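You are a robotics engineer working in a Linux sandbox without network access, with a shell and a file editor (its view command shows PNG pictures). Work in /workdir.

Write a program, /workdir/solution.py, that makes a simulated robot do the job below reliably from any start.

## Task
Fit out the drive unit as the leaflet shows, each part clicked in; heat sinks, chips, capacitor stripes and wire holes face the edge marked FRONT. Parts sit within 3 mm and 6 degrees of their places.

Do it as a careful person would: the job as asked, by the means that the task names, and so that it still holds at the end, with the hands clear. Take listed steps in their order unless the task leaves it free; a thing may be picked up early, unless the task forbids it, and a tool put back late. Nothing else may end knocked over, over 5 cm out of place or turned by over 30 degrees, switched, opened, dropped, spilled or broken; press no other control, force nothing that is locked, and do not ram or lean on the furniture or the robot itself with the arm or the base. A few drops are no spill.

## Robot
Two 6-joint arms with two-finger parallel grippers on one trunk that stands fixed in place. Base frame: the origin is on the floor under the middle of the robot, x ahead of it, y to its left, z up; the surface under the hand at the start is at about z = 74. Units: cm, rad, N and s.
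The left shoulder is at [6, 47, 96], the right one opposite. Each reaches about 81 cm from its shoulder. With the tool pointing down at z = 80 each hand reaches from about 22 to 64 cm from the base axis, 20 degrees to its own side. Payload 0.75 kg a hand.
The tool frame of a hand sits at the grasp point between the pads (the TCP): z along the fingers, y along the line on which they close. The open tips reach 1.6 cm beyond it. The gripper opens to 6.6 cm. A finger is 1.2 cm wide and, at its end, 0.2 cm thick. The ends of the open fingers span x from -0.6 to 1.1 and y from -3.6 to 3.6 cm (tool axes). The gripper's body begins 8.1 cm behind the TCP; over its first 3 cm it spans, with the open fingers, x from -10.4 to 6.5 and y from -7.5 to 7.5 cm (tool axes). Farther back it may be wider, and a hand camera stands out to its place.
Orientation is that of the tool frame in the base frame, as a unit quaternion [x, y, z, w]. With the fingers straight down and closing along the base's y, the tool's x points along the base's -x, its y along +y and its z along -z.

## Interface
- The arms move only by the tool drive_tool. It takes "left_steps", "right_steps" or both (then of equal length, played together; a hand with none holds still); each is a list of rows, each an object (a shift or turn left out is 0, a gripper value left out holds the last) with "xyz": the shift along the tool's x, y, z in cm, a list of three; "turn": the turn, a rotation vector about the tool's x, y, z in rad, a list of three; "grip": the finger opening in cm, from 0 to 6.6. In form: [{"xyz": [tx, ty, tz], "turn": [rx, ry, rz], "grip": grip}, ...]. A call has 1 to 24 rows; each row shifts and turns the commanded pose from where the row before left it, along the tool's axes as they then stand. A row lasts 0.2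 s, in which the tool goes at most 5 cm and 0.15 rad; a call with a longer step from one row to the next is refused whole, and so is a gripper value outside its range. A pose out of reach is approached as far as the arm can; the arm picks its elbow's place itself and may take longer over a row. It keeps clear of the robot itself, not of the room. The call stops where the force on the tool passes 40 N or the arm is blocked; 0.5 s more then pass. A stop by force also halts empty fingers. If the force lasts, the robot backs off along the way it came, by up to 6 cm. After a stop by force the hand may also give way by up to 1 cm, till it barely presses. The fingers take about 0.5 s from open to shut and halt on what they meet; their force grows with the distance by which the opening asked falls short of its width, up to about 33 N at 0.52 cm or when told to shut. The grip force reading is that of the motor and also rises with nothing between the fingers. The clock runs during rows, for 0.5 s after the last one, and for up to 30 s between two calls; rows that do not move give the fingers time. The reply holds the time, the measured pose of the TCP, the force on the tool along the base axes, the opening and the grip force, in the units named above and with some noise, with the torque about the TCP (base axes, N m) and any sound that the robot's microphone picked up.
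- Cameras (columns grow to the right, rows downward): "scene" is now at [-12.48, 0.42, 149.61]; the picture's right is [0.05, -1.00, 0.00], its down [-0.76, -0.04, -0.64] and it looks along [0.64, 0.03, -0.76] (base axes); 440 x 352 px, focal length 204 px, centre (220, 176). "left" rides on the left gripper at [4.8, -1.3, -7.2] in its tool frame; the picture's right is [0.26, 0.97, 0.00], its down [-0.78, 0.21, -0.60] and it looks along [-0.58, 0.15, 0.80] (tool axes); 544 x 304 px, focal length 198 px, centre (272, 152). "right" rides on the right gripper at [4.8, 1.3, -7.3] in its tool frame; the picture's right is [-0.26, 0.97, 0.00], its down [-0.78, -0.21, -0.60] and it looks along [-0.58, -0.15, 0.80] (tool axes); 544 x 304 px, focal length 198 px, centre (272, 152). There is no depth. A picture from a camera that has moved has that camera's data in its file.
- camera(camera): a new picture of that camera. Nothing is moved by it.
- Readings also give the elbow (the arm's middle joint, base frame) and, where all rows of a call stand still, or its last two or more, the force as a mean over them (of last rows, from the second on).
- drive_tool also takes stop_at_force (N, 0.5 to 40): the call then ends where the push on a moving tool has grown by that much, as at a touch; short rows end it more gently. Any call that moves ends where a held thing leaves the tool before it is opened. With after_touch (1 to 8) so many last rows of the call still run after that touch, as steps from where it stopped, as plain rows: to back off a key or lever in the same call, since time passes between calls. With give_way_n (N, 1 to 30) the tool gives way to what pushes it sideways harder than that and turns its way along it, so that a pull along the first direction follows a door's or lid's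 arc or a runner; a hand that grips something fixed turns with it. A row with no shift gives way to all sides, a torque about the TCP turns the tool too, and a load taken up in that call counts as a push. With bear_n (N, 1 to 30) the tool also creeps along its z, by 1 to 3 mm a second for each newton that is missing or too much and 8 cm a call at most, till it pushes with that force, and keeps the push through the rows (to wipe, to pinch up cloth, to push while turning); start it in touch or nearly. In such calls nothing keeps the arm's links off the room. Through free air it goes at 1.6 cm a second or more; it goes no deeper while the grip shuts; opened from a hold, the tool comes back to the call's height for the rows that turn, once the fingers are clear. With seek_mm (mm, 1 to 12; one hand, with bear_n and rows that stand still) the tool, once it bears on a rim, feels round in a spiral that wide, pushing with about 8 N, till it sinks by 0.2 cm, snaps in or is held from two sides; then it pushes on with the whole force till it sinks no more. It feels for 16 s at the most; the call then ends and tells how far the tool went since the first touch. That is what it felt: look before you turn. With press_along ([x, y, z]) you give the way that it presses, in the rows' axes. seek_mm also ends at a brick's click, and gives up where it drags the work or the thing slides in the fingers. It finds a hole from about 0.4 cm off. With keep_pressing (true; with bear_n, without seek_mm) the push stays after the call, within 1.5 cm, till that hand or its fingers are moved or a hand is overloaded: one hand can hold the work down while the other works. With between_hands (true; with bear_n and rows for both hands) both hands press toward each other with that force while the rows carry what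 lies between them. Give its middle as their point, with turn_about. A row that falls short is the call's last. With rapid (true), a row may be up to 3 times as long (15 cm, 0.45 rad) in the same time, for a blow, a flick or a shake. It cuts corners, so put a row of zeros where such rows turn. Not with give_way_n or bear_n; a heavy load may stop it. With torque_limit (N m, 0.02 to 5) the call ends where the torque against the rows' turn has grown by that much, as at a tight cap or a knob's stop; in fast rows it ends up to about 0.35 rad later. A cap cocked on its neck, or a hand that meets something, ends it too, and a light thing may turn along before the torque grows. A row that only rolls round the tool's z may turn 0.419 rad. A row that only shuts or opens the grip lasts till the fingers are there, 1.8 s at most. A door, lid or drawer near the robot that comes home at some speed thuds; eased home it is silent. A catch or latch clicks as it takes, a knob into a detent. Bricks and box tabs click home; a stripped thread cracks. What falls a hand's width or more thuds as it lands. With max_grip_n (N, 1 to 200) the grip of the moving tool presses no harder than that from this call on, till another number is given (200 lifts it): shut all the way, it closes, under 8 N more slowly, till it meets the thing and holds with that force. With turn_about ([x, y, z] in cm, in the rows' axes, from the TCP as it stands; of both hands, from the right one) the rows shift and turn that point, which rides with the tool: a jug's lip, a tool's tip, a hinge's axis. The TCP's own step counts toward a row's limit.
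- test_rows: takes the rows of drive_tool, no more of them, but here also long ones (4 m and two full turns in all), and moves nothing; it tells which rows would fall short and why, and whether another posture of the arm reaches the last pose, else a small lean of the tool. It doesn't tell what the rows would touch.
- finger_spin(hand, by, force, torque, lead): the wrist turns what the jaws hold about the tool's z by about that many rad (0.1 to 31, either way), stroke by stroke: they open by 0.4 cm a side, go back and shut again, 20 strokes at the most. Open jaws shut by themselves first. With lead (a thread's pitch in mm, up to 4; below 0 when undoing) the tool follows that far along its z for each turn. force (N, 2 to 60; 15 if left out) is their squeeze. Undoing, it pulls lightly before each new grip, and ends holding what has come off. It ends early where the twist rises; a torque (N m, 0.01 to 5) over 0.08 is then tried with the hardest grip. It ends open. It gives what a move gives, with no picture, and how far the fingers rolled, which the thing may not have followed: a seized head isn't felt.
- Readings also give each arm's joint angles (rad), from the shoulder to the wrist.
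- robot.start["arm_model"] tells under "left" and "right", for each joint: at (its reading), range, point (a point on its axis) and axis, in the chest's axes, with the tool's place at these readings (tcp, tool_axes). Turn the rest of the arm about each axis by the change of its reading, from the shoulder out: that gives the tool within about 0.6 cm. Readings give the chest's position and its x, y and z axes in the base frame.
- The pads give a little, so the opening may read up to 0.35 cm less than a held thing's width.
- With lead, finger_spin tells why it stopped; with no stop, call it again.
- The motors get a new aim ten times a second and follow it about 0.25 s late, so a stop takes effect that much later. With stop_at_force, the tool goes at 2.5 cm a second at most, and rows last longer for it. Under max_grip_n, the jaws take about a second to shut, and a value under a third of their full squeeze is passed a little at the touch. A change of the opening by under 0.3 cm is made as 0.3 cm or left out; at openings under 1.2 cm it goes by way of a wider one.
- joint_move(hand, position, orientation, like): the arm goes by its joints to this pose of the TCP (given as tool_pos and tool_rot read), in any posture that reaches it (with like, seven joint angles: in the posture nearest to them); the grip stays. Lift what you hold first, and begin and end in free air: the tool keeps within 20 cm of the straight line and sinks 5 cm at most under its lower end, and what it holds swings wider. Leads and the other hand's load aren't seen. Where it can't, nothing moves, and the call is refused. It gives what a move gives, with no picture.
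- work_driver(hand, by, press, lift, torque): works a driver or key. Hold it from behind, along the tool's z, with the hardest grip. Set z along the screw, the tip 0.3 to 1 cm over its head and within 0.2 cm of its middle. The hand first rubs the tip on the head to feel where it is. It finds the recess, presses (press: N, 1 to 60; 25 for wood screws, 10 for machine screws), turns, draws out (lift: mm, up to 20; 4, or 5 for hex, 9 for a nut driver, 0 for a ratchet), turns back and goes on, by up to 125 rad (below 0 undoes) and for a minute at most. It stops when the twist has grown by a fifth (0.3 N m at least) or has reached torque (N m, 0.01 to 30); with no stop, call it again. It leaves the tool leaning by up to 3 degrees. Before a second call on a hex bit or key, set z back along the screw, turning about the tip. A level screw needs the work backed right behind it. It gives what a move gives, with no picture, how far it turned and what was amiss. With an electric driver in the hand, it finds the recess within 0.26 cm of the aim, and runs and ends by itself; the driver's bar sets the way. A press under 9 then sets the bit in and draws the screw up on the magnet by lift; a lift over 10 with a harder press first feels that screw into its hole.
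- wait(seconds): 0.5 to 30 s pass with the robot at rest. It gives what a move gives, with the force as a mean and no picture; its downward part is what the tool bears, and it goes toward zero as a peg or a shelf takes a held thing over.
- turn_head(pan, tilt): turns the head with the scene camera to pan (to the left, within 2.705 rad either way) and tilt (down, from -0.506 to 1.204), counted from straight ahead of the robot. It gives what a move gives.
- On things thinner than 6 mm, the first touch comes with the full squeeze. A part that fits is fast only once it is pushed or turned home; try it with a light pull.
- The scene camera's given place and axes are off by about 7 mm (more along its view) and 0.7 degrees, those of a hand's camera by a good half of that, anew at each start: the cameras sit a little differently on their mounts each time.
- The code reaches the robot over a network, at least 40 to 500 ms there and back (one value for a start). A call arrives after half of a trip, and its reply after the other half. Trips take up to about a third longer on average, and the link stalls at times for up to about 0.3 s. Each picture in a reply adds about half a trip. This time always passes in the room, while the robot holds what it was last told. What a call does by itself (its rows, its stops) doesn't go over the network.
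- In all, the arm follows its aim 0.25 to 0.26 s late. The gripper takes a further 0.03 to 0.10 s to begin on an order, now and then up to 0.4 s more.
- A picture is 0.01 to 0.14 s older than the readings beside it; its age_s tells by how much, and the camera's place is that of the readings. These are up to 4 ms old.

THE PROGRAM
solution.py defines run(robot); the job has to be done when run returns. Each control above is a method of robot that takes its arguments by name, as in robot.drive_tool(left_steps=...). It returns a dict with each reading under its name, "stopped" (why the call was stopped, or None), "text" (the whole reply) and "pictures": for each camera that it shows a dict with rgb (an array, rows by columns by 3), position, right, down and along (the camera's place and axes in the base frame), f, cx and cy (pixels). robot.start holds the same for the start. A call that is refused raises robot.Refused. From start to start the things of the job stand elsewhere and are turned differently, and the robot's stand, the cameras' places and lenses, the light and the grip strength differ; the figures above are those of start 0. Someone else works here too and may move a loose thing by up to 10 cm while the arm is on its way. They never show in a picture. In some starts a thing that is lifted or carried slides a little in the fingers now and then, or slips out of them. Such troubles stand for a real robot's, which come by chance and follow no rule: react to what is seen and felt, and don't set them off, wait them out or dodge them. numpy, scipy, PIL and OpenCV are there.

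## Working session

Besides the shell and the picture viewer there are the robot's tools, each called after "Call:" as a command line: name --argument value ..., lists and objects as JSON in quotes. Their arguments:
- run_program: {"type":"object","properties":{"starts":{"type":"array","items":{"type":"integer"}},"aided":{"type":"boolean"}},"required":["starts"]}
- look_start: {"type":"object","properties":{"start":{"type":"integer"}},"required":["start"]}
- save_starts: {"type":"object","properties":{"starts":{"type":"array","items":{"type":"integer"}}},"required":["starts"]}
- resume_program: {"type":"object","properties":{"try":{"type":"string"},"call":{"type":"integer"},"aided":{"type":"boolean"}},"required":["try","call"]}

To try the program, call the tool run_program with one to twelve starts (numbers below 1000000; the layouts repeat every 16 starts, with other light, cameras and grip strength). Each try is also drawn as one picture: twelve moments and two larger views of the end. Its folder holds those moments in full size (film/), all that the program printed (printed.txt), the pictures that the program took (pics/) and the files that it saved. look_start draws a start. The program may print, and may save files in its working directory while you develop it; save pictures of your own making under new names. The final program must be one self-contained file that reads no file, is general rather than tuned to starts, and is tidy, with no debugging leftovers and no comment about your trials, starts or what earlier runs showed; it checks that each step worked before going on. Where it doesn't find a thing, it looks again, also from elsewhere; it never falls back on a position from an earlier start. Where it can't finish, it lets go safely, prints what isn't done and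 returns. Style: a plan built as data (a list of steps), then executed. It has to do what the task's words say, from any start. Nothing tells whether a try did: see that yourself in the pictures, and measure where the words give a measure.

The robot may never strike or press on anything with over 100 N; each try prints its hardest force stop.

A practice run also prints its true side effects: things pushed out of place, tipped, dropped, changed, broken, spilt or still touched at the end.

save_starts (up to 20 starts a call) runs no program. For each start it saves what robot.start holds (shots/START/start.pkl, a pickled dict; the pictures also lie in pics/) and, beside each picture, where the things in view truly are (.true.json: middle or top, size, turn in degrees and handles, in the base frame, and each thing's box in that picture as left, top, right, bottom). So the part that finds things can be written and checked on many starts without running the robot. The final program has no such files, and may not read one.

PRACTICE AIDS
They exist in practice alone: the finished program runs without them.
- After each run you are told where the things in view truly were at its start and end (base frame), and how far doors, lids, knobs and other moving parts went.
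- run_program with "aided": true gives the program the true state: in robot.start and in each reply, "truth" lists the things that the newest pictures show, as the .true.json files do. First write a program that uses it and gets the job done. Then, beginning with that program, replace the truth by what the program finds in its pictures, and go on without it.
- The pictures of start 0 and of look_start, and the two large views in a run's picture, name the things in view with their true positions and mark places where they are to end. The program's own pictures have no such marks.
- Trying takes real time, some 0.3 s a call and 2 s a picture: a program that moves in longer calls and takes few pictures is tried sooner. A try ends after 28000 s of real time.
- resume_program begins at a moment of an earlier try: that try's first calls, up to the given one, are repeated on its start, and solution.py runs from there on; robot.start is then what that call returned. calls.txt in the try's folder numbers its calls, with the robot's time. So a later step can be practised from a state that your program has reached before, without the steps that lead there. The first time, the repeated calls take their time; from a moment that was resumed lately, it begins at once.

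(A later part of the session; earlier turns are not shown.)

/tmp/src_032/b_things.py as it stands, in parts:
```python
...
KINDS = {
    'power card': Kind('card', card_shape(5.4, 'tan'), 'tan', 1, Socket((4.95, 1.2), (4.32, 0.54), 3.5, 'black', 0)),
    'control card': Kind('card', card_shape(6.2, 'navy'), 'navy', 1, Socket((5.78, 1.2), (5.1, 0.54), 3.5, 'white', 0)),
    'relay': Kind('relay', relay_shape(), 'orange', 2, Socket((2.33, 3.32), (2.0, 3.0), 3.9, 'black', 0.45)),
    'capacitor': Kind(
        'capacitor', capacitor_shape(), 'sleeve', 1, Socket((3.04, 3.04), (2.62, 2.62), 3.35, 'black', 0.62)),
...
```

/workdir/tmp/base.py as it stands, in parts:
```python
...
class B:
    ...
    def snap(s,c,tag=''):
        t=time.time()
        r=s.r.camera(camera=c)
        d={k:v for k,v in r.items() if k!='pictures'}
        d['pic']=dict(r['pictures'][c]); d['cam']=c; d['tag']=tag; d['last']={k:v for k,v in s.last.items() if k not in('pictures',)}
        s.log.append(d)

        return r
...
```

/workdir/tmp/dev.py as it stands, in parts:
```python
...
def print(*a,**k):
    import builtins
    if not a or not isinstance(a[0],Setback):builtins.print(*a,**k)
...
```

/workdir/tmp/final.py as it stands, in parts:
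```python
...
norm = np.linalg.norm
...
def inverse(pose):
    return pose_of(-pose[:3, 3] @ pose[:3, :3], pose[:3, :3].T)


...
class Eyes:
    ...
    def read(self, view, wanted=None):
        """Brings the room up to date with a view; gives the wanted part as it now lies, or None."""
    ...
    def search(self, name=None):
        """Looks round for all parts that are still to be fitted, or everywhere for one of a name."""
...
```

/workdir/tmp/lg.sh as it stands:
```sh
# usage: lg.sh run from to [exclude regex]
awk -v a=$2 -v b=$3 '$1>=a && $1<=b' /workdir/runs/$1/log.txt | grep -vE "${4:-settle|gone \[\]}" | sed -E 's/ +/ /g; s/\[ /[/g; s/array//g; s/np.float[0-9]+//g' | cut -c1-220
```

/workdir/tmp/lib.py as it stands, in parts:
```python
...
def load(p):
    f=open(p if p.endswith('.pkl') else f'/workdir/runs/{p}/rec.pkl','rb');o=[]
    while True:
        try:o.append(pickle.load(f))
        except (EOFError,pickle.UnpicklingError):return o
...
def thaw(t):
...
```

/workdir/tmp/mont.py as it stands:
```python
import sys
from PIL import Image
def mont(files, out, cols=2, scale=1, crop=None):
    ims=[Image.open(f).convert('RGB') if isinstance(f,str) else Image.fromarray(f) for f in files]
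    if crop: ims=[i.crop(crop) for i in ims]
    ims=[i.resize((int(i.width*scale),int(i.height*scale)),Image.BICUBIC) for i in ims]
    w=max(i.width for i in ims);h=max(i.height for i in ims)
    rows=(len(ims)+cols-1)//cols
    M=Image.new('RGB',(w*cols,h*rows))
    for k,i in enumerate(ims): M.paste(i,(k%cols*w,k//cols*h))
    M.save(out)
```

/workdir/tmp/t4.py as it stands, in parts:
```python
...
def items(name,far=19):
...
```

```bash
cd /workdir && sh tmp/lg.sh 032_start152 0 9999 "settle|gone \[\]|press|board|tray" | awk '/STEP.*yellow/{p=1} p' | cut -c1-170 | head -120
```

```text
666 862 STEP Step(part='yellow fuse', x=-1.4, y=-2.5) cpu 57.49
666 862 plan 1 8.82 pick 1.03 skew 0.0 left close[-1. 0. 0.] along[0. -0.97 -0.26] tip[0. -0.2 1.5]
669 872 wanted ('yellow fuse', 0.88, 4.4, ([0.02, 0.01, 0.37, 0.03, 0.25, -0.19]), 1)
669 872 cost 1.03 1.0 sunk -0.01
679 884 shut 2.78 2.84 [0.01 0.11 -0.03 -0.23 0.47 -0.26]
683 888 hold firm 0.63 1556 loose 0.63 1554 [-0. -0. -0. -0.07 0.01 -0.03]
683 888 move 1 6.66 399
683 888 meeting 0.69 [33.01 11.93 81.24]
685 894 hold firm 0.74 2504 loose 0.74 2513 [0. 0.01 0.01 -0.07 -0.03 0.02]
687 899 offered 0.7 [-0.12 0.08 0.05 1.03 -0.59 1.67]
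689 901 offered 0.67 [-0.1 0.01 0.01 0.15 -0.23 -0.02]
695 906 shut 0.79 0.84 [-0.01 -0.01 0.02 0.38 -0.1 -0.19]
699 913 hold firm 0.68 540 loose 0.71 535 [0.06 -0.01 -0.09 -0.03 -0.05 -0.05]
699 913 move 0 0.35 0
701 916 hold firm 0.57 396 loose 0.55 352 [0.18 -0.02 -0.18 -0.1 -2.06 0. ]
703 918 hold firm 0.6 480 loose 0.67 483 [0.2 -0.01 -0.16 0.09 -2.71 -0.01]
704 920 over [0.04 0.07 1.94 0.24 0.18 -0.12]
712 927 SEEN yellow fuse False [0.12 0.09 1.53 -0.02 -0.16 -0.04] lean 16.39 [('true', ([0.31, -0.06, 1.25]), 0.0, 2)]
714 930 SETBACK the yellow fuse did not click in
718 935 hold firm 0.84 654 loose 0.89 823 [0.1 -0.02 -0.18 0.26 0.63 0.05]
718 935 hold firm 0.89 823 loose 0.89 821 [-0. -0. 0. -0.02 -0.05 -0.02]
718 935 INSPECTED [0.44 -0.05 -0.54 0.39 0.16 0.24]
718 935 move 0 1.05 1
720 942 hold firm 0.7 464 loose 0.71 661 [-0.21 0.04 0.31 0.21 -0.54 -0.02]
722 944 hold firm 0.72 552 loose 0.73 622 [-0.37 0.03 0.2 0.3 5.78 -0.36]
724 947 over [-0.01 -0.05 1.83 0.16 -0. -0.08]
747 968 SEEN yellow fuse False [-0.66 0.16 0.08 -0.41 0.25 -0.89] lean 18.58 [('true', ([0.1 , -0.26, 0.65]), -1.0, 26)]
749 971 SETBACK the yellow fuse did not click in
754 980 hold firm 0.65 -68 loose 0.72 185 [-0.08 -0. -0.01 -0.02 4.12 -0.17]
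754 980 hold firm 0.65 -68 loose 0.72 207 [0.51 -0.01 -0.12 -0.03 -10.03 0.24]
754 980 INSPECTED [1.27 -0.18 0.24 -0.65 -15.96 -0.33]
754 980 move 0 1.35 1
756 986 hold firm 0.58 213 loose 0.78 352 [0.11 0.03 0.4 0.12 -9.54 0.5 ]
758 989 hold firm 0.61 258 loose 0.76 359 [0.15 0.04 0.34 0.21 -9.47 0.22]
762 993 over [0.03 -0.03 1.65 0.14 -0.07 0.26]
785 1014 SEEN yellow fuse False [-0.18 0.02 0.09 0.16 0.17 -0.22] lean 2.8 [('true', ([0.21, -0.16, 0.65]), 0.0, 12)]
787 1017 SETBACK the yellow fuse did not click in
792 1026 hold firm 0.7 222 loose 0.7 217 [-0.03 -0. -0. 0.01 0.82 -0.02]
792 1026 hold firm 0.7 222 loose 0.68 203 [0.06 0. 0. -0.05 -1.81 0.11]
792 1026 INSPECTED [0.18 -0.04 0.04 0.36 -2.72 0.52]
792 1026 move 0 1.35 0
794 1030 hold firm 0.55 250 loose 0.56 261 [-0.11 0.01 0.21 0.18 0.3 -0.17]
796 1032 hold firm 0.55 196 loose 0.54 259 [-0.14 0.04 0.57 0.04 -2.32 0.38]
800 1036 over [-0.01 0.15 1.84 0.09 -0.3 0.07]
819 1054 SEEN yellow fuse False [-0.5 0.02 -0.15 -0.02 1.3 -0.3 ] lean 0.66 [('true', ([-0.39, -0.14, 0.65]), 0.0, 25)]
821 1057 SETBACK the yellow fuse did not click in
825 1062 hold firm 0.63 143 loose 0.66 236 [0.19 -0.01 -0.25 0.02 -0.22 -0.14]
825 1062 hold firm 0.66 236 loose 0.64 214 [0.06 -0.01 0.06 0.11 -2.6 -0.06]
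825 1062 INSPECTED [0.6 -0.17 -0.47 -0.45 -0.58 0.21]
825 1062 move 0 2.75 1
827 1068 hold firm 0.61 172 loose 0.6 196 [-0.12 0. 0.06 0.12 1.96 -0.09]
829 1071 hold firm 0.66 209 loose 0.65 197 [-0.09 0.02 0.04 0.13 1.53 0.05]
831 1073 over [-0.02 -0.04 2.06 -0.18 -0.21 -0.02]
855 1095 SEEN yellow fuse False [0.28 0.05 -0.64 0.5 -1.35 -0.04] lean 2.82 [('true', ([0.21, -0.16, 0.65]), 0.0, 27)]
858 1100 SETBACK the yellow fuse did not click in
863 1108 hold firm 0.66 253 loose 0.65 227 [0.01 0.02 -0.04 0.01 0.34 0.26]
863 1108 hold firm 0.66 253 loose 0.65 231 [0.03 0.01 -0.02 -0.01 -0.44 0.14]
863 1108 INSPECTED [0.17 -0.15 0.02 -0.5 -1.13 -0.37]
863 1108 move 0 2.84 0
865 1112 hold firm 0.59 158 loose 0.6 170 [-0.15 0. 0.18 0.05 1.01 -0.08]
867 1114 hold firm 0.64 215 loose 0.65 254 [-0.14 -0.01 0.15 0.07 1.12 -0.12]
868 1116 over [-0.05 0.13 1.95 0.33 0.1 -0.06]
890 1136 SEEN yellow fuse False [-0.2 -0.03 -0.52 -0.14 0.66 0.03] lean 0.74 [('true', ([-0.69, -0.13, 0.85]), -1.0, 27)]
892 1140 SETBACK the yellow fuse did not click in
896 1144 hold firm 0.7 245 loose 0.69 233 [-0.01 0.01 0. -0.03 0.27 0.15]
896 1144 hold firm 0.7 245 loose 0.69 236 [0.01 0. 0.02 0.05 -0.49 -0.06]
896 1144 INSPECTED [0.06 -0.11 0.04 -0.31 -1.08 -0.26]
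896 1144 move 1 4.25 1
898 1152 hold firm 0.63 203 loose 0.64 213 [-0.09 0.01 0.07 0.13 1.26 -0.02]
900 1155 hold firm 0.64 249 loose 0.65 271 [-0.08 -0.01 0.09 0.12 0.85 -0.19]
901 1156 over [-0.01 -0.1 2.06 -0.25 0.41 0.25]
923 1177 SEEN yellow fuse False [-0.38 -0.03 -0.69 -0.71 0.08 0.09] lean 1.62 [('true', ([0.61, -0.17, 0.75]), 0.0, 33)]
926 1181 SETBACK the yellow fuse did not click in
931 1190 hold firm 0.66 209 loose 0.65 182 [-0.04 0.02 -0. -0.02 1.16 0.22]
931 1190 hold firm 0.66 209 loose 0.65 215 [0.01 -0. 0.05 0.04 -1.1 -0.14]
931 1190 INSPECTED [0.11 -0.11 0.18 -0.39 -2.59 -0.13]
931 1190 move 1 4.29 0
933 1195 hold firm 0.62 160 loose 0.63 192 [-0.07 -0. 0.19 -0.02 -0.71 -0.01]
935 1198 hold firm 0.6 206 loose 0.57 197 [-0.04 -0. -0. -0.01 1.36 0.04]
937 1200 over [0. -0.01 1.59 -0.2 -0.01 -0.37]
960 1221 SEEN yellow fuse False [0.19 -0. -0.49 0.02 -0.02 -0.63] lean 0.51 [('true', ([-0.09, -0.15, 0.65]), -1.0, 29)]
962 1224 SETBACK the yellow fuse did not click in
966 1229 hold firm 0.67 249 loose 0.68 254 [0.02 0.01 -0.04 0.01 0.26 -0.01]
966 1229 hold firm 0.67 249 loose 0.68 247 [0.04 0. -0.04 0.04 -0.33 -0.05]
966 1229 INSPECTED [0.13 -0.1 -0.05 -0.42 -0.82 -0.2 ]
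966 1229 move 1 5.7 1
968 1237 hold firm 0.6 170 loose 0.64 215 [-0.13 -0.02 0.1 -0. 1.64 -0.05]
970 1240 hold firm 0.64 252 loose 0.56 219 [0.02 -0.01 0.1 0.15 -2.51 -0.14]
972 1242 over [0.05 0.01 2.03 -0.02 -0.45 -0.13]
995 1263 SEEN yellow fuse False [0.26 -0.03 -0.55 0.44 -1.02 0.19] lean 1.74 [('true', ([0.01, -0.15, 0.65]), 0.0, 29)]
997 1266 SETBACK the yellow fuse did not click in
1002 1275 hold firm 0.67 234 loose 0.67 224 [0.07 0.01 -0.09 0. -0.16 0.17]
1002 1275 hold firm 0.67 234 loose 0.67 227 [0.08 0. -0.08 0.01 -0.7 0.08]
1002 1275 INSPECTED [0.12 -0.08 -0.19 -0.16 -0.39 -0.32]
1002 1275 move 1 5.84 0
1004 1281 hold firm 0.59 141 loose 0.61 163 [-0.14 0.03 0.13 0.24 1.03 -0.06]
1006 1283 hold firm 0.65 209 loose 0.64 225 [-0.09 0.01 0.09 0.07 0.66 0.02]
1007 1285 over [0.06 0.06 2.05 0.08 -0.08 0.08]
1028 1304 SEEN yellow fuse False [-0.46 -0.08 -0.69 -0.72 0.95 0.28] lean 0.37 [('true', ([-0.8 , -0.23, 0.75]), 0.0, 33)]
1030 1308 SETBACK the yellow fuse did not click in
1032 1310 hold firm 0.63 188 loose 0.65 195 [-0. 0. 0.12 0.04 -2.06 -0.08]
1050 1331 END ['yellow fuse', '3-way terminal block', '5-way terminal block', '2-way terminal block', '4-way terminal block'] cpu 89.62
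```

```bash
cd /workdir && cat tmp/dm.py; ls runs/032_start152/dbg | awk -F_ '$1>=683 && $1<=800' | tr '\n' ' '; python3 tmp/dm.py 032_start152 687,689,699,703,718,722,754,792 4 2.2 170,40,400,230; sed -n '/def fuse/,/^def /p' src/b_things.py; grep -n "fuse" src/b_things.py
```

```text
# dm.py run n1,n2,.. [cols] [scale] [crop l,t,r,b]  -> tmp/a.png  (dbg pictures)
import sys,glob
sys.path.insert(0,'/workdir/tmp')
from mont import mont
F=[f for n in sys.argv[2].split(',') for f in sorted(glob.glob(f'/workdir/runs/{sys.argv[1]}/dbg/{int(n):04d}_*'))]
a=sys.argv
mont(F,'/workdir/tmp/a.png',int(a[3]) if len(a)>3 else 2,float(a[4]) if len(a)>4 else .7,tuple(map(int,a[5].split(','))) if len(a)>5 else None)
0683_hold.jpg 0685_hold.jpg 0687_offer.jpg 0689_offer.jpg 0699_hold.jpg 0701_hold.jpg 0703_hold.jpg 0718_hold.jpg 0720_hold.jpg 0722_hold.jpg 0754_hold.jpg 0756_hold.jpg 0758_hold.jpg 0792_hold.jpg 0794_hold.jpg 0796_hold.jpg def fuse_shape(paint):
    shape = Shape()
    shape.box(0, 0, (2.9, 0.86), 1.2, 3.3, paint)
    for x in (-0.83, 0.83):
        shape.box(x, 0, (0.85, 0.2), 0, 1.2, 'steel')
    ink = 'hole' if paint == 'yellow' else 'white'
    for x in (-0.26, 0.26):
        shape.band(oblong(x, 0, (0.42, 0.62), 3.31), oblong(x, 0, (0.18, 0.42), 3.31), ink, 4)
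    return shape.done(0.02)


def block_shape(ways):
70:def fuse_shape(paint):
147:    KINDS[f'{colour} fuse'] = Kind('fuse', fuse_shape(colour), colour, 2, Socket(
160:    Step('blue fuse', -11.0, -2.5), Step('red fuse', -6.2, -2.5), Step('yellow fuse', -1.4, -2.5),
```

View /workdir/tmp/a.png

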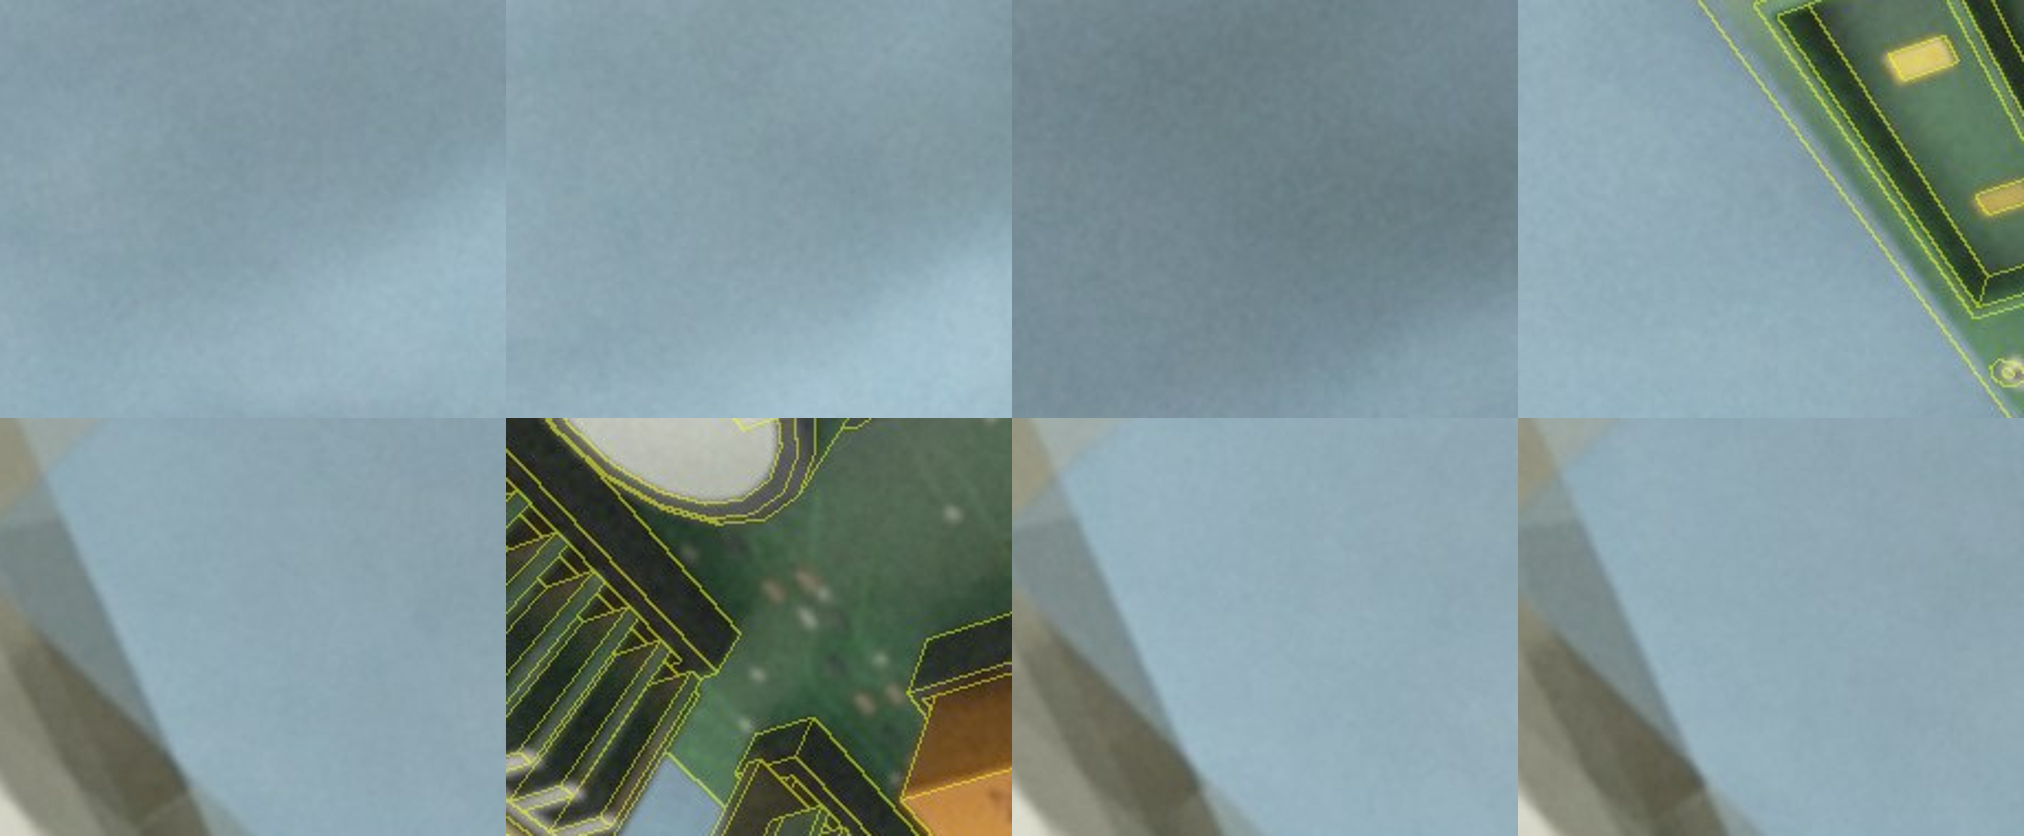

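```bash
cd /workdir && python3 -c "
from PIL import Image;print(Image.open('runs/032_start152/dbg/0699_hold.jpg').size)"; python3 tmp/dm.py 032_start152 689,699,703,718,722,754,758,792 4 1.2 650,230,990,600
```

```text
(1088, 608)
```

View /workdir/tmp/a.png

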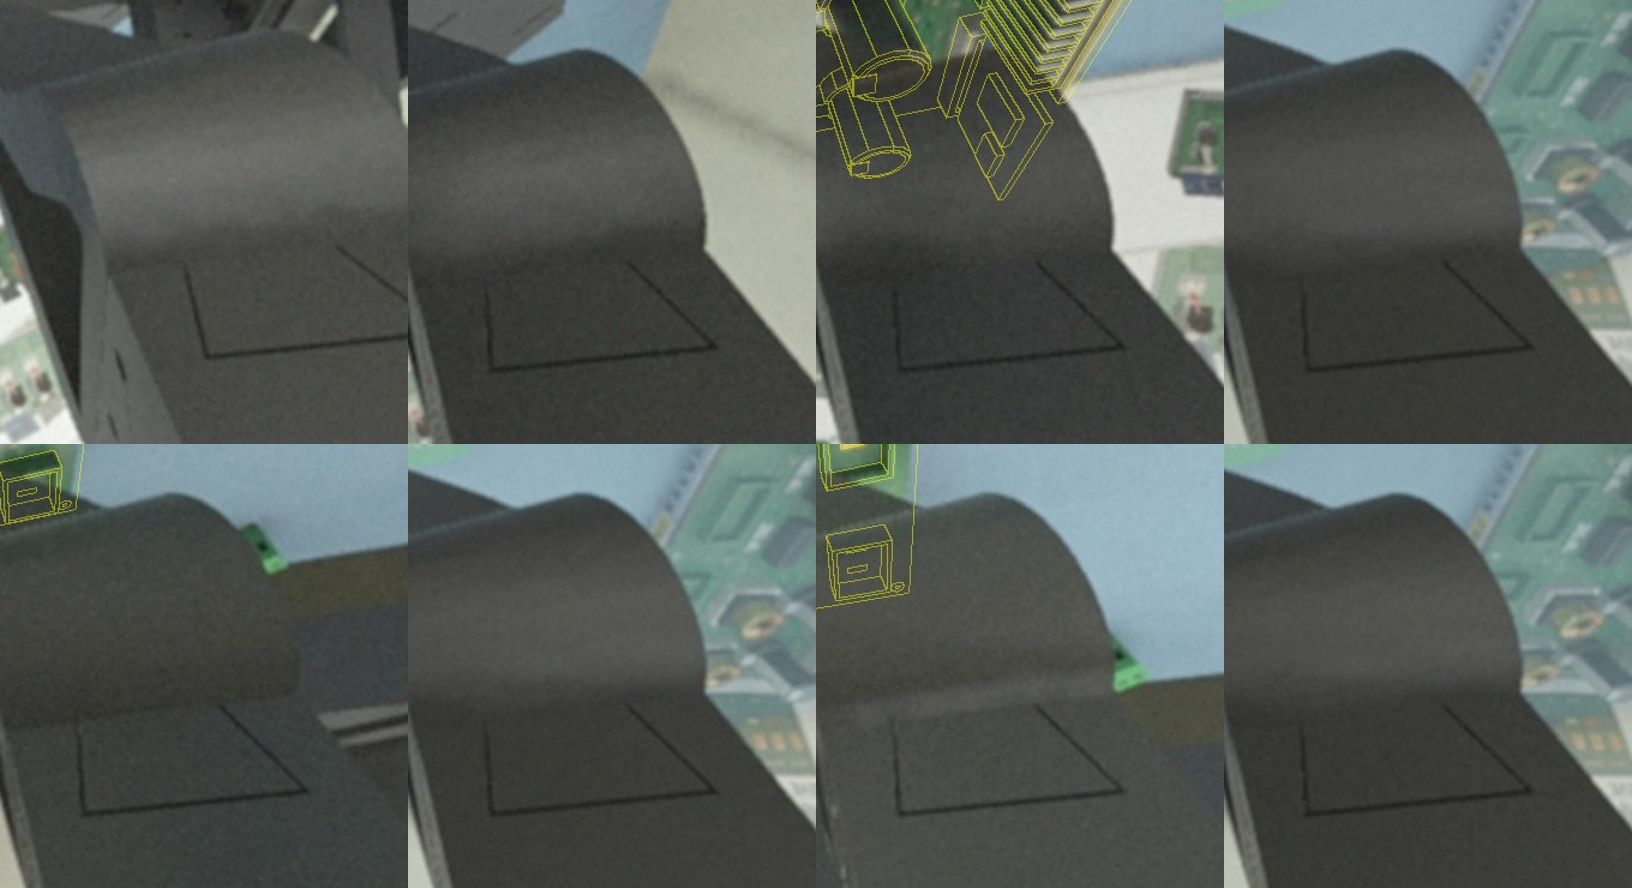

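```bash
cd /workdir && python3 tmp/dm.py 032_start152 689,699,703,718,722,754,758,792 4 2.0 470,140,640,340
```

```text
(no output)
```

View /workdir/tmp/a.png

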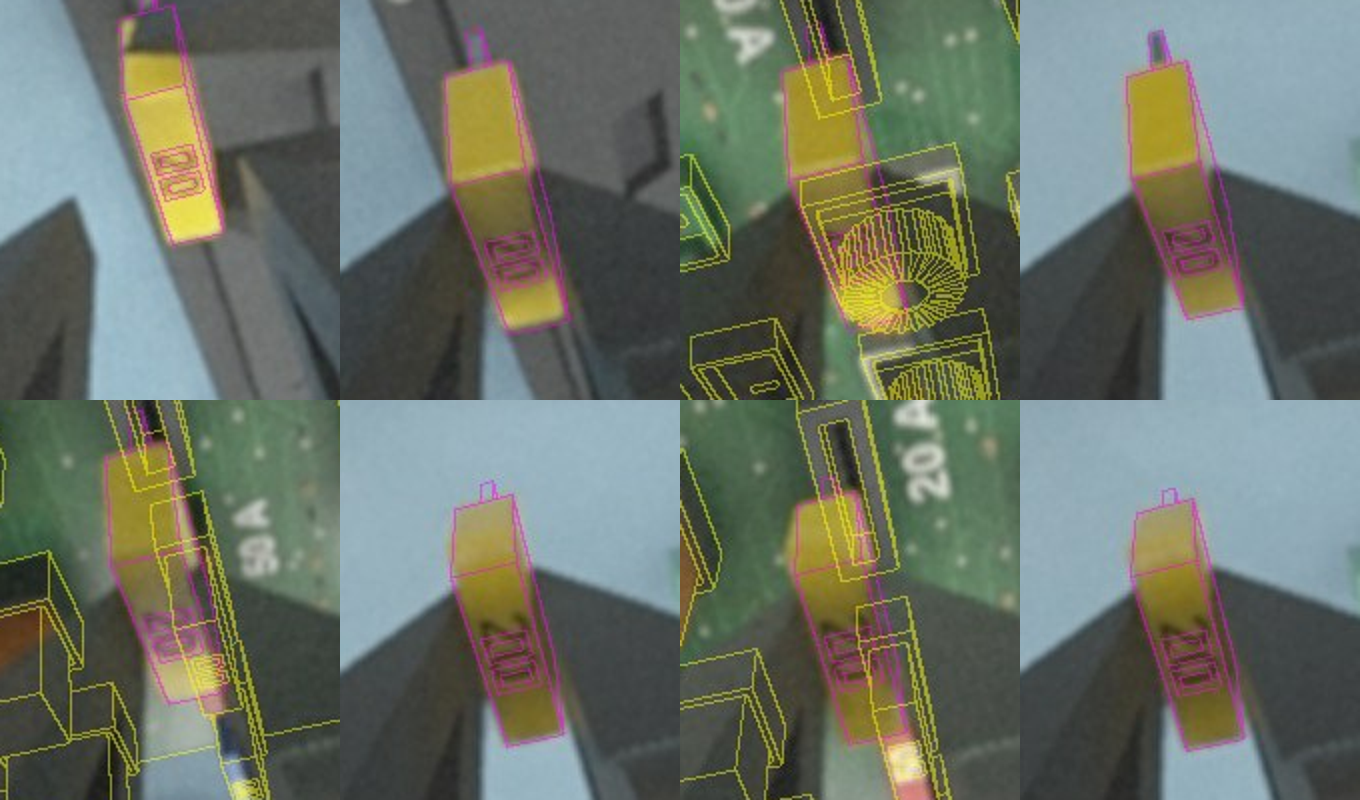

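```bash
cd /workdir && sed -n 100,156p src/b_things.py; cat > tmp/herr.py <<'E'
exec(open('tmp/lib.py').read())
import re
from multiprocessing import Pool
def one(d):
    run=d.split('/')[-1];S=dict(load(d+'/snap.pkl'));keys=sorted(S);o=[];tries={}
    step=0
    for l in open(d+'/log.txt'):
        if 'STEP' in l:step+=1
        m=re.search(r'^(\d+) .*SEEN (.*?) (True|False) \[(.*?)\] lean (\S+)',l)
        if not m:continue
        t=re.findall(r"'true', array\(\[(.*?)\]\), (?:np.float64\()?([-\d.]+)\)?, (\d+)\)",l)
        tries[step]=tries.get(step,0)+1
        call=int(m[1]);k=max(x for x in keys if x<call-1)
        arms=[{a:thaw(v) for a,v in x.items() if a in('hold','mount','part','pinch')} for x in S[k][3:]]
        a=[x for x in arms if x['part']]
        if not a:continue
        a=a[0];cam=(inverse(a['hold'])@a['mount'])[:3,3]
        o.append(dict(run=run,call=call,name=m[2],ok=m[3]=='True',est=np.array(m[4].split(),float),true=np.array(t[0][0].split(','),float) if t else None,tilt=int(t[0][2]) if t else None,cam=cam,pinch=np.abs(a['pinch'][:3,1]).argmax(),n=tries[step],lean=float(m[5]),snap=k+1,hold=a['hold']))
    return o
D=[d for r in sys.argv[1:] for d in sorted(glob.glob(f'/workdir/runs/{r}_start*'))]
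with Pool(8) as p:A=sum(p.map(one,D),[])
pickle.dump(A,open('tmp/herr.pkl','wb'))
import collections
C=collections.defaultdict(lambda:[0,0])
for a in A:
    k=(KINDS[a['name']].sort if a['name']!='control card' else a['name'],int(a['pinch']) if 'fuse' in a['name'] else 0,min(a['n'],3));C[k][0]+=a['ok'];C[k][1]+=1
for k in sorted(C):print(k,C[k])
E
python3 tmp/herr.py 027 029 031 032
```

```text
def leaflet_shape():
    shape = Shape()
    shape.add([[(0, 21, 0), (0, -21, 0), (13.2, -21, 26.5), (13.2, 21, 26.5)]], 'white')
    return shape.done()


def finger_loops(gap, side):
    """Sections through a finger in the tool's frame, from its tip back."""
    z = np.array([1.6, -1.0, -2.4, -3.2, -4.0, -4.6, -5.2, -5.7, -6.2, -6.8, -9.0])
    near = [0.735, 1.305, 1.604, 1.778, 1.918, 2.617, 2.746, 2.507, 1.951, 2.091, 1.082]
    far = -0.215 - 0.333 * (1.6 - z)
    inner, outer = -0.014 + 0.089 * (1.6 - z), np.minimum(0.134 + 0.403 * (1.6 - z), 2.465)
    return [oblong((a + b) / 2, side * (gap + c + d) / 2, (a - b, d - c), h)
            for a, b, c, d, h in zip(near, far, inner, outer, z)]


def hand_shape(gap, sections=11, part=None, hold=None):
    """The fingers, from their tips back to a section, with what they hold."""
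    shape = Shape()
    for side in (1, -1):
        loops = finger_loops(gap, side)[:sections]
        for upper, lower in zip(loops, loops[1:]):
            shape.band(lower, upper, 'black')
        shape.cap(loops[0], 'black')
    if part:
        shape.join(part.shape, hold)
    return shape.done()


# ---------------------------------------------------------------- the job

TABLE, PCB, FLOOR, SLOT_FLOOR = 74.0, 2.4, 2.6, 0.4
TIP, PADS = np.array([0.26, 0, 1.6]), np.array([0.26, 0, 1.1])
TRAY, LEAFLET = tray_shape(), leaflet_shape()
SLOTS = [('power card', -7, 8.6), ('power card', 0, 8.6), ('power card', 7, 8.6), ('control card', 3, 3.1)]
Socket = namedtuple('Socket', 'outer inner top paint contacts')
Kind = namedtuple('Kind', 'sort shape paint turns socket')
Step = namedtuple('Step', 'part x y')

KINDS = {
    'power card': Kind('card', card_shape(5.4, 'tan'), 'tan', 1, Socket((4.95, 1.2), (4.32, 0.54), 3.5, 'black', 0)),
    'control card': Kind('card', card_shape(6.2, 'navy'), 'navy', 1, Socket((5.78, 1.2), (5.1, 0.54), 3.5, 'white', 0)),
    'relay': Kind('relay', relay_shape(), 'orange', 2, Socket((2.33, 3.32), (2.0, 3.0), 3.9, 'black', 0.45)),
    'capacitor': Kind(
        'capacitor', capacitor_shape(), 'sleeve', 1, Socket((3.04, 3.04), (2.62, 2.62), 3.35, 'black', 0.62)),
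    'choke': Kind('choke', choke_shape(), 'copper', 4, Socket((3.4, 3.4), (2.94, 2.94), 3.2, 'white', 0.7))}
for colour in ('blue', 'red', 'yellow'):
    KINDS[f'{colour} fuse'] = Kind('fuse', fuse_shape(colour), colour, 2, Socket(
        (3.34, 1.14), (2.74, 0.52), 3.8, 'black', 0))
for count in (2, 3, 4, 5):
    KINDS[f'{count}-way terminal block'] = Kind('block', block_shape(count), 'green', 1, Socket(
        (0.76 * count + 0.74, 2.34), (0.76 * count + 0.4, 2.0), 3.4, 'leaf', 0.19 * count + 0.05))

# The leaflet's steps. Places are in the board's frame: x to the right seen from FRONT, y to the back.
PLAN = [
    Step('power card', -10.0, 7.2), Step('power card', -3.4, 7.2), Step('power card', 3.2, 7.2),
    Step('control card', 10.1, 7.2),
('block', 0, 1) [183, 184]
('block', 0, 2) [1, 1]
('capacitor', 0, 1) [83, 96]
('capacitor', 0, 2) [10, 13]
('capacitor', 0, 3) [3, 8]
('card', 0, 1) [143, 144]
('card', 0, 2) [1, 1]
('choke', 0, 1) [95, 95]
('control card', 0, 1) [18, 48]
('control card', 0, 2) [27, 30]
('control card', 0, 3) [3, 5]
('fuse', 0, 1) [55, 57]
('fuse', 0, 2) [0, 2]
('fuse', 0, 3) [2, 5]
('fuse', 1, 1) [82, 84]
('fuse', 1, 2) [1, 2]
('fuse', 1, 3) [0, 8]
('relay', 0, 1) [141, 144]
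('relay', 0, 2) [3, 3]
```

```bash
cd /workdir && python3 - <<'E'
import pickle,numpy as np
np.set_printoptions(precision=2,suppress=True)
A=pickle.load(open('tmp/herr.pkl','rb'))
for a in A:
    if ('fuse' in a['name'] and a['run']!='032_start152' or a['name']=='capacitor') and (not a['ok'] or a['n']>1):print(a['run'],a['call'],a['name'][:6],a['n'],a['ok'],'p',a['pinch'],'est',a['est'][:3],'true',a['true'],a['tilt'],'cam',a['cam'].round(),'lean',round(a['lean']))
B=[a for a in A if 'fuse' in a['name'] and a['ok'] and a['true'] is not None]
for p in (0,1):
    E=np.array([[a['est'][0]*np.sign(a['cam'][0]),a['est'][1]*np.sign(a['cam'][1]),a['est'][2],a['tilt']] for a in B if a['pinch']==p])
    print(p,len(E),'mean',E.mean(0),'sd',E.std(0))
E
sh tmp/lg.sh 032_start157 660 700 "gone \[\]|board|tray" | cut -c1-150
```

```text
027_start79 398 capaci 1 False p 0 est [-0.14 -0.58 -0.19] true [-0.1 -0.4  0.6] 17 cam [ 2.  3. 12.] lean 3
027_start79 425 capaci 2 True p 0 est [-0.01 -0.06 -0.13] true [ 0.  -0.2  0.1] 0 cam [ 3.  6. 10.] lean 15
027_start80 414 capaci 1 False p 1 est [-0.08 -0.01  0.56] true [-0.2  -0.15  0.9 ] 8 cam [ 2. -1. 12.] lean 17
027_start80 448 capaci 2 False p 1 est [-0.54  0.04 -0.88] true [-0.77 -0.29  0.8 ] 0 cam [ 2. -1. 12.] lean 15
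027_start80 498 capaci 3 True p 1 est [-0.04  0.07 -0.07] true [-0.06 -0.32  0.1 ] 0 cam [-4.  1. 12.] lean 7
027_start81 375 capaci 1 False p 0 est [0.01 0.09 0.55] true [-0.18 -0.43  0.8 ] 4 cam [-5. -6.  7.] lean 30
027_start81 407 capaci 2 False p 0 est [0.01 0.03 0.6 ] true [-0.08 -0.43  0.8 ] 4 cam [-5. -6.  7.] lean 34
027_start81 439 capaci 3 False p 0 est [-0.08 -0.1   0.67] true [-0.19 -0.53  0.8 ] 3 cam [-5. -7.  6.] lean 36
027_start81 495 capaci 4 False p 0 est [0.15 0.23 0.54] true [ 0.13 -0.24  0.8 ] 5 cam [ 1. -0. 12.] lean 25
027_start81 527 capaci 5 False p 0 est [0.06 0.22 0.46] true [ 0.03 -0.24  0.7 ] 10 cam [ 2. -0. 12.] lean 23
027_start81 566 capaci 6 False p 0 est [ 0.24  0.62 -0.26] true [0.25 0.15 0.3 ] 18 cam [ 1. -1. 12.] lean 29
027_start81 634 capaci 7 True p 1 est [-0.   -0.08  0.  ] true [ 0.03 -0.24  0.1 ] 1 cam [-1. -2. 12.] lean 40
027_start83 416 capaci 1 False p 1 est [-0.03  0.02  0.51] true [-0.23 -0.19  0.8 ] 7 cam [ 0.  1. 12.] lean 27
027_start83 484 capaci 2 False p 1 est [0.03 0.04 0.52] true [-0.24 -0.09  0.8 ] 6 cam [-8.  1.  8.] lean 30
027_start83 543 capaci 3 False p 1 est [-0.01 -0.    0.54] true [-0.23 -0.19  0.8 ] 5 cam [ 0.  1. 12.] lean 27
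027_start83 580 capaci 4 True p 1 est [ 0.08  0.04 -0.12] true [-0.03 -0.18  0.1 ] 0 cam [-0.  1. 11.] lean 30
029_start113 383 capaci 1 False p 0 est [0.18 0.3  1.15] true [ 0.03 -0.14  1.4 ] 0 cam [-5. -6.  7.] lean 30
029_start113 415 capaci 2 True p 0 est [ 0.08  0.05 -0.11] true [ 0.02 -0.34  0.1 ] 3 cam [-5. -6.  7.] lean 30
029_start115 376 capaci 1 False p 0 est [-0.02  0.04  0.74] true [-0.09 -0.36  0.8 ] 5 cam [-3. -7.  6.] lean 36
029_start115 405 capaci 2 True p 0 est [0.06 0.19 0.02] true [-0.   -0.16  0.1 ] 0 cam [-3. -8.  6.] lean 39
029_start118 791 red fu 1 False p 1 est [-0.01  0.2   1.74] true [-0.47  0.14  1.25] 1 cam [ 9. -1.  7.] lean 33
029_start118 831 red fu 2 True p 1 est [ 0.07 -0.05  0.19] true [-0.03 -0.17  0.05] 2 cam [ 9. -1.  7.] lean 33
029_start120 603 capaci 1 False p 0 est [-0.    0.04  0.65] true [-0.13 -0.45  0.8 ] 2 cam [-5. -7.  7.] lean 30
029_start120 631 capaci 2 True p 0 est [ 0.15  0.14 -0.14] true [-0.02 -0.36  0.1 ] 2 cam [-5. -7.  7.] lean 32
029_start123 360 capaci 1 False p 1 est [-0.02  0.04  1.11] true [-0.16 -0.4   1.2 ] 3 cam [-7. -5.  7.] lean 29
029_start123 409 capaci 2 True p 0 est [-0.07 -0.02 -0.09] true [-0.04 -0.24  0.1 ] 0 cam [ 1.  5. 11.] lean 1
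031_start145 353 capaci 1 False p 0 est [0.16 0.12 0.63] true [-0.08 -0.13  0.7 ] 2 cam [-5. -5. 10.] lean 14
031_start145 400 capaci 2 True p 1 est [-0.06  0.06 -0.26] true [-0.08 -0.23  0.1 ] 0 cam [ 3. -1. 13.] lean 14
031_start145 452 capaci 1 False p 0 est [-0.01 -0.03  0.58] true [-0.28 -0.42  0.8 ] 1 cam [-6. -7.  8.] lean 30
031_start145 479 capaci 2 True p 0 est [ 0.13  0.16 -0.19] true [-0.07 -0.23  0.1 ] 0 cam [-6. -6.  9.] lean 29
032_start148 664 red fu 1 False p 0 est [ 0.02 -0.13  0.4 ] true [ 0.06 -0.08  0.45] 3 cam [-1. 10.  3.] lean 58
032_start148 700 red fu 2 False p 0 est [-0.04 -0.12  0.43] true [0.06 0.02 0.45] 6 cam [-1. 10.  4.] lean 55
032_start148 731 red fu 3 False p 0 est [-0.01  0.16  1.26] true [ 0.05 -0.28  1.25] 4 cam [-1. 10.  4.] lean 57
032_start148 766 red fu 4 True p 0 est [ 0.03 -0.09 -0.23] true [ 0.06 -0.08  0.05] 3 cam [-1. 10.  4.] lean 56
032_start152 441 capaci 1 False p 0 est [0.03 0.09 0.61] true [-0.12 -0.35  0.8 ] 2 cam [-5. -7.  8.] lean 30
032_start152 472 capaci 2 True p 0 est [ 0.15  0.15 -0.13] true [-0.02 -0.26  0.1 ] 2 cam [-5. -7.  8.] lean 28
032_start157 685 yellow 1 False p 0 est [-0.02 -0.1   0.88] true [ 0.01 -0.05  0.95] 4 cam [-1. 10.  3.] lean 57
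032_start157 719 yellow 2 False p 0 est [-0.03 -0.29  0.48] true [0.01 0.05 0.55] 7 cam [-1. 10.  4.] lean 57
032_start157 754 yellow 3 False p 0 est [-0.08  0.15  1.3 ] true [ 0.2  -0.36  1.35] 4 cam [-1. 10.  4.] lean 58
032_start157 789 yellow 4 False p 0 est [-0.01 -0.16  0.39] true [ 0.11 -0.06  0.45] 6 cam [-1. 10.  3.] lean 58
032_start157 844 yellow 5 True p 0 est [ 0.06  0.01 -0.08] true [ 0.01 -0.15  0.05] 0 cam [ 1.  3. 12.] lean 45
032_start159 361 capaci 1 False p 0 est [-0.09  0.03  0.54] true [0.  0.1 0.9] 3 cam [ 3.  4. 11.] lean 3
032_start159 386 capaci 2 True p 0 est [ 0.   -0.07 -0.09] true [ 0.  -0.2  0.1] 0 cam [ 3.  4. 11.] lean 1
032_start159 421 capaci 1 False p 0 est [-0.06 -0.16  0.24] true [ 0.1 -0.1  0.8] 7 cam [ 3.  4. 11.] lean 4
032_start159 447 capaci 2 True p 0 est [-0.03  0.01 -0.14] true [ 0.  -0.1  0.1] 0 cam [ 3.  5. 10.] lean 3
0 57 mean [ 0.    0.03 -0.02  1.07] sd [0.04 0.07 0.1  0.95]
1 83 mean [0.05 0.02 0.   1.51] sd [0.04 0.04 0.1  0.88]
661 1129 hold firm 0.83 2166 loose 0.84 2176 [0. -0.01 -0. 0.21 -0. 0.07]
661 1129 move 0 2.96 1
663 1135 hold firm 0.67 1470 loose 0.65 1440 [0. 0.05 0. 1.35 -0.14 -0.09]
663 1135 settle [-0.28 -0.26 -3.34] [0.4 -0.16 -0.73]
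664 1138 settle [0.03 -0.28 0.38] [0.14 -0.21 -0.97]
665 1138 hold firm 0.79 1953 loose 0.8 1866 [0.01 -0.07 -0.03 0.08 -0.06 0.29]
665 1138 settle [0.04 -0.18 -0.78] [-0.53 0.08 -0.03]
666 1140 settle [0.12 -0.06 0.15] [-1.15 -0.63 -0.25]
666 1140 over [0.07 0.11 1.85 0.63 0.39 -1.1 ]
667 1141 press [-0.03 -0.07 1.67] load 0.29 1.4 0.22
668 1142 press [0.03 -0.13 1.69] load 1.4 1.4 0.22
669 1144 press [0.03 -0.05 1.53] load 0.8 0.8 0.22
670 1145 press [-0.07 -0.01 1.4 ] load 0.1 0.1 0.22
671 1146 press [-0. 0.11 1.05] load 0.0 -0.2 0.22
672 1147 press [0.07 -0.03 0.94] load 0.77 2.0 0.22
673 1148 press [0.07 -0.04 0.9 ] load 2.0 3.4 0.22
674 1150 press [0.07 -0.03 0.9 ] load 3.44 4.9 0.22
675 1151 press [0.06 -0.03 0.91] load 5.07 7.2 0.22
676 1152 press [0.06 -0.03 0.91] load 7.7 7.7 0.45
677 1154 press [0.05 -0.03 0.9 ] load 10.3 10.3 0.45
678 1155 press [0.06 -0.02 0.89] load 13.31 13.8 0.45
679 1156 press [0.05 -0.03 0.88] load 15.0 15.0 0.45
680 1157 press [0.06 -0.02 0.88] load 18.0 18.0 0.45
681 1158 press [0.05 -0.03 0.87] load 20.8 20.8 0.45
682 1160 press [0.05 -0.03 0.86] load 22.6 22.6 0.45
683 1161 press [0.06 -0.02 0.84] load 24.6 24.6 0.45
685 1162 SEEN yellow fuse False [-0.02 -0.1 0.88 0.92 0.11 -2.29] lean 57.2 [('true', ([0.01, -0.05, 0.95]), -2.0, 4)]
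687 1167 SETBACK the yellow fuse did not click in
691 1174 hold firm 0.65 1174 loose 0.63 1172 [-0. 0.02 -0. 0.61 0.04 -0.02]
691 1174 hold firm 0.65 1174 loose 0.68 1169 [0. -0.05 -0. -1.02 -0.03 0.03]
691 1174 INSPECTED [0.01 -0.08 0.03 -2.21 -0.03 0. ]
691 1174 move 1 4.28 1
693 1182 hold firm 0.62 1415 loose 0.64 1557 [-0.01 0.46 0.01 15.5 -0.04 -0.67]
693 1182 settle [-0.29 -0.1 -3.04] [0.77 -1. -0.55]
694 1185 settle [-0.08 -0.35 -0.12] [0.28 -0.15 -0.16]
695 1186 settle [-0.01 0.01 -0.06] [-0.61 -0.09 -0.09]
696 1186 hold firm 0.79 1866 loose 0.8 1770 [0.01 -0.03 -0.02 1.62 0.1 0.21]
696 1186 settle [0. 0.06 -1.15] [-1.28 -0.12 0.09]
697 1189 settle [0.04 0.1 -0.02] [-0.49 0.02 -0.08]
697 1189 over [-0.09 0.04 2.02 -0.02 0.2 -0.45]
698 1190 press [-0.19 0.09 1.59] load 0.0 0.4 0.22
699 1191 press [-0.07 0.04 1.57] load 0.12 1.0 0.04
700 1192 press [0.05 0.04 1.55] load 1.1 1.1 0.22
```

```bash
cd /workdir && python3 - <<'E'
import pickle,numpy as np
np.set_printoptions(precision=2,suppress=True)
A=pickle.load(open('tmp/herr.pkl','rb'))
z0={'capacitor':.1,'choke':.1,'relay':.02,'fuse':.05,'card':.04,'block':.1}
for kind in z0:
  B=[a for a in A if kind in a['name'] and a['true'] is not None and a['tilt']<6 and (a['ok'] or a['est'][2]>.45)]
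  y0=np.median([a['true'][1] for a in B if a['ok']])
  rows=[]
  for a in B:
    if a['name']=='control card':continue
    e=a['true']-(0,y0,z0[kind])-a['est'][:3];c=a['cam']-(0,0,2);h=c[:2]/np.linalg.norm(c[:2]);el=np.degrees(np.arctan2(c[2],np.linalg.norm(c[:2])))
    al=np.linalg.inv(a['hold'])[:2,2];al=al/(np.linalg.norm(al)+1e-9)
    rows.append([el,a['lean'],e[:2]@h,e[0]*h[1]-e[1]*h[0],e[2],e[:2]@al,a['ok']])
  R=np.array(rows)
  for lo,hi in((-20,25),(25,42),(42,55),(55,70),(70,90)):
    S=R[(R[:,0]>=lo)&(R[:,0]<hi)]
    if len(S):print(kind,'elev',lo,hi,'n',len(S),'lean %.0f'%S[:,1].mean(),'toward cam/side/z/ahead',S[:,2:6].mean(0),'sd',S[:,2:6].std(0),'ok %.2f'%S[:,6].mean())
E
sed -n '/def capacitor_shape/,/^def /p' src/b_things.py
```

```text
capacitor elev 25 42 n 20 lean 30 toward cam/side/z/ahead [ 0.23 -0.03  0.07 -0.23] sd [0.09 0.05 0.06 0.09] ok 0.55
capacitor elev 42 55 n 12 lean 15 toward cam/side/z/ahead [ 0.09  0.02  0.04 -0.08] sd [0.07 0.05 0.07 0.06] ok 0.92
capacitor elev 55 70 n 66 lean 3 toward cam/side/z/ahead [0.06 0.01 0.08 0.  ] sd [0.05 0.06 0.06 0.07] ok 0.98
capacitor elev 70 90 n 11 lean 24 toward cam/side/z/ahead [-0.01  0.03  0.12 -0.07] sd [0.05 0.12 0.06 0.08] ok 0.82
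choke elev -20 25 n 3 lean 37 toward cam/side/z/ahead [-0.01 -0.07 -0.09 -0.  ] sd [0.09 0.04 0.07 0.09] ok 1.00
choke elev 25 42 n 22 lean 26 toward cam/side/z/ahead [ 0.02  0.01 -0.13 -0.02] sd [0.08 0.07 0.07 0.08] ok 1.00
choke elev 42 55 n 9 lean 12 toward cam/side/z/ahead [ 0.05  0.   -0.05 -0.05] sd [0.05 0.05 0.03 0.05] ok 1.00
choke elev 55 70 n 55 lean 2 toward cam/side/z/ahead [ 0.04 -0.02 -0.03 -0.03] sd [0.06 0.05 0.06 0.06] ok 1.00
choke elev 70 90 n 6 lean 19 toward cam/side/z/ahead [0.03 0.02 0.03 0.01] sd [0.05 0.06 0.02 0.06] ok 1.00
relay elev -20 25 n 6 lean 50 toward cam/side/z/ahead [ 0.05 -0.01  0.02 -0.05] sd [0.09 0.03 0.06 0.09] ok 1.00
relay elev 25 42 n 22 lean 27 toward cam/side/z/ahead [ 0.03  0.    0.02 -0.03] sd [0.06 0.04 0.08 0.06] ok 0.95
relay elev 42 55 n 30 lean 13 toward cam/side/z/ahead [-0.03  0.01 -0.    0.03] sd [0.07 0.05 0.08 0.06] ok 1.00
relay elev 55 70 n 60 lean 6 toward cam/side/z/ahead [-0.04  0.01 -0.03  0.01] sd [0.08 0.05 0.07 0.09] ok 1.00
relay elev 70 90 n 28 lean 32 toward cam/side/z/ahead [-0.   -0.   -0.04 -0.02] sd [0.07 0.06 0.07 0.07] ok 0.96
fuse elev -20 25 n 19 lean 54 toward cam/side/z/ahead [-0.01  0.01  0.04  0.01] sd [0.16 0.07 0.06 0.16] ok 0.84
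fuse elev 25 42 n 12 lean 29 toward cam/side/z/ahead [-0.13 -0.02 -0.08  0.13] sd [0.13 0.07 0.16 0.12] ok 0.92
fuse elev 42 55 n 25 lean 12 toward cam/side/z/ahead [-0.07 -0.   -0.05  0.06] sd [0.08 0.05 0.11 0.08] ok 0.96
fuse elev 55 70 n 78 lean 19 toward cam/side/z/ahead [-0.03 -0.01  0.03  0.03] sd [0.07 0.06 0.09 0.07] ok 1.00
fuse elev 70 90 n 11 lean 44 toward cam/side/z/ahead [-0.03  0.01 -0.02  0.03] sd [0.05 0.07 0.13 0.06] ok 1.00
card elev -20 25 n 7 lean 45 toward cam/side/z/ahead [ 0.06 -0.03  0.02 -0.05] sd [0.07 0.04 0.08 0.06] ok 1.00
card elev 25 42 n 25 lean 32 toward cam/side/z/ahead [ 0.04  0.05  0.04 -0.05] sd [0.07 0.07 0.04 0.07] ok 1.00
card elev 42 55 n 22 lean 19 toward cam/side/z/ahead [ 0.07 -0.02  0.05 -0.06] sd [0.08 0.08 0.07 0.08] ok 1.00
card elev 55 70 n 47 lean 14 toward cam/side/z/ahead [-0.04  0.01  0.    0.02] sd [0.07 0.09 0.1  0.09] ok 1.00
card elev 70 90 n 43 lean 35 toward cam/side/z/ahead [0.   0.02 0.05 0.01] sd [0.08 0.09 0.08 0.07] ok 1.00
block elev -20 25 n 5 lean 38 toward cam/side/z/ahead [ 0.05 -0.   -0.03 -0.05] sd [0.09 0.1  0.04 0.09] ok 1.00
block elev 25 42 n 9 lean 25 toward cam/side/z/ahead [ 0.1  -0.01  0.07 -0.1 ] sd [0.06 0.05 0.06 0.06] ok 1.00
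block elev 42 55 n 8 lean 15 toward cam/side/z/ahead [ 0.12 -0.01  0.04 -0.12] sd [0.03 0.06 0.08 0.04] ok 1.00
block elev 55 70 n 28 lean 2 toward cam/side/z/ahead [ 0.   -0.   -0.06  0.  ] sd [0.07 0.06 0.06 0.06] ok 1.00
block elev 70 90 n 9 lean 25 toward cam/side/z/ahead [-0.08  0.02 -0.08 -0.05] sd [0.09 0.09 0.03 0.07] ok 1.00
def capacitor_shape():
    shape = Shape()
    rings = (1.23, 0), (1.23, 3.86), (1.12, 3.98), (0.98, 3.98)
    loops = np.array([np.roll(circle(0, 0, radius, z, 16), 5, 0) for radius, z in rings])
    # The first two faces are the stripe.
    loops[:, 0], loops[:, 2] = loops[:, 0] @ rot_z(2.3 * DEG), loops[:, 2] @ rot_z(-2.3 * DEG)
    loops[:2, :3, :2] *= 1.028
    for lower, upper, paint, share in zip(loops, loops[1:], ('sleeve', 'black', 'black'), (2, 4, 16)):
        shape.band(lower, upper, paint, share)
    shape.paints[0] = 'steel'
    shape.cap(loops[-1], 'steel')
    shape.cap(loops[0][::-1], 'black')
    shape.box(0, -0.84, (0.95, 0.7), 3.9, 4.0, 'steel', 'white')
    return shape.done()


def foot_hidden(shape, cameras):
```

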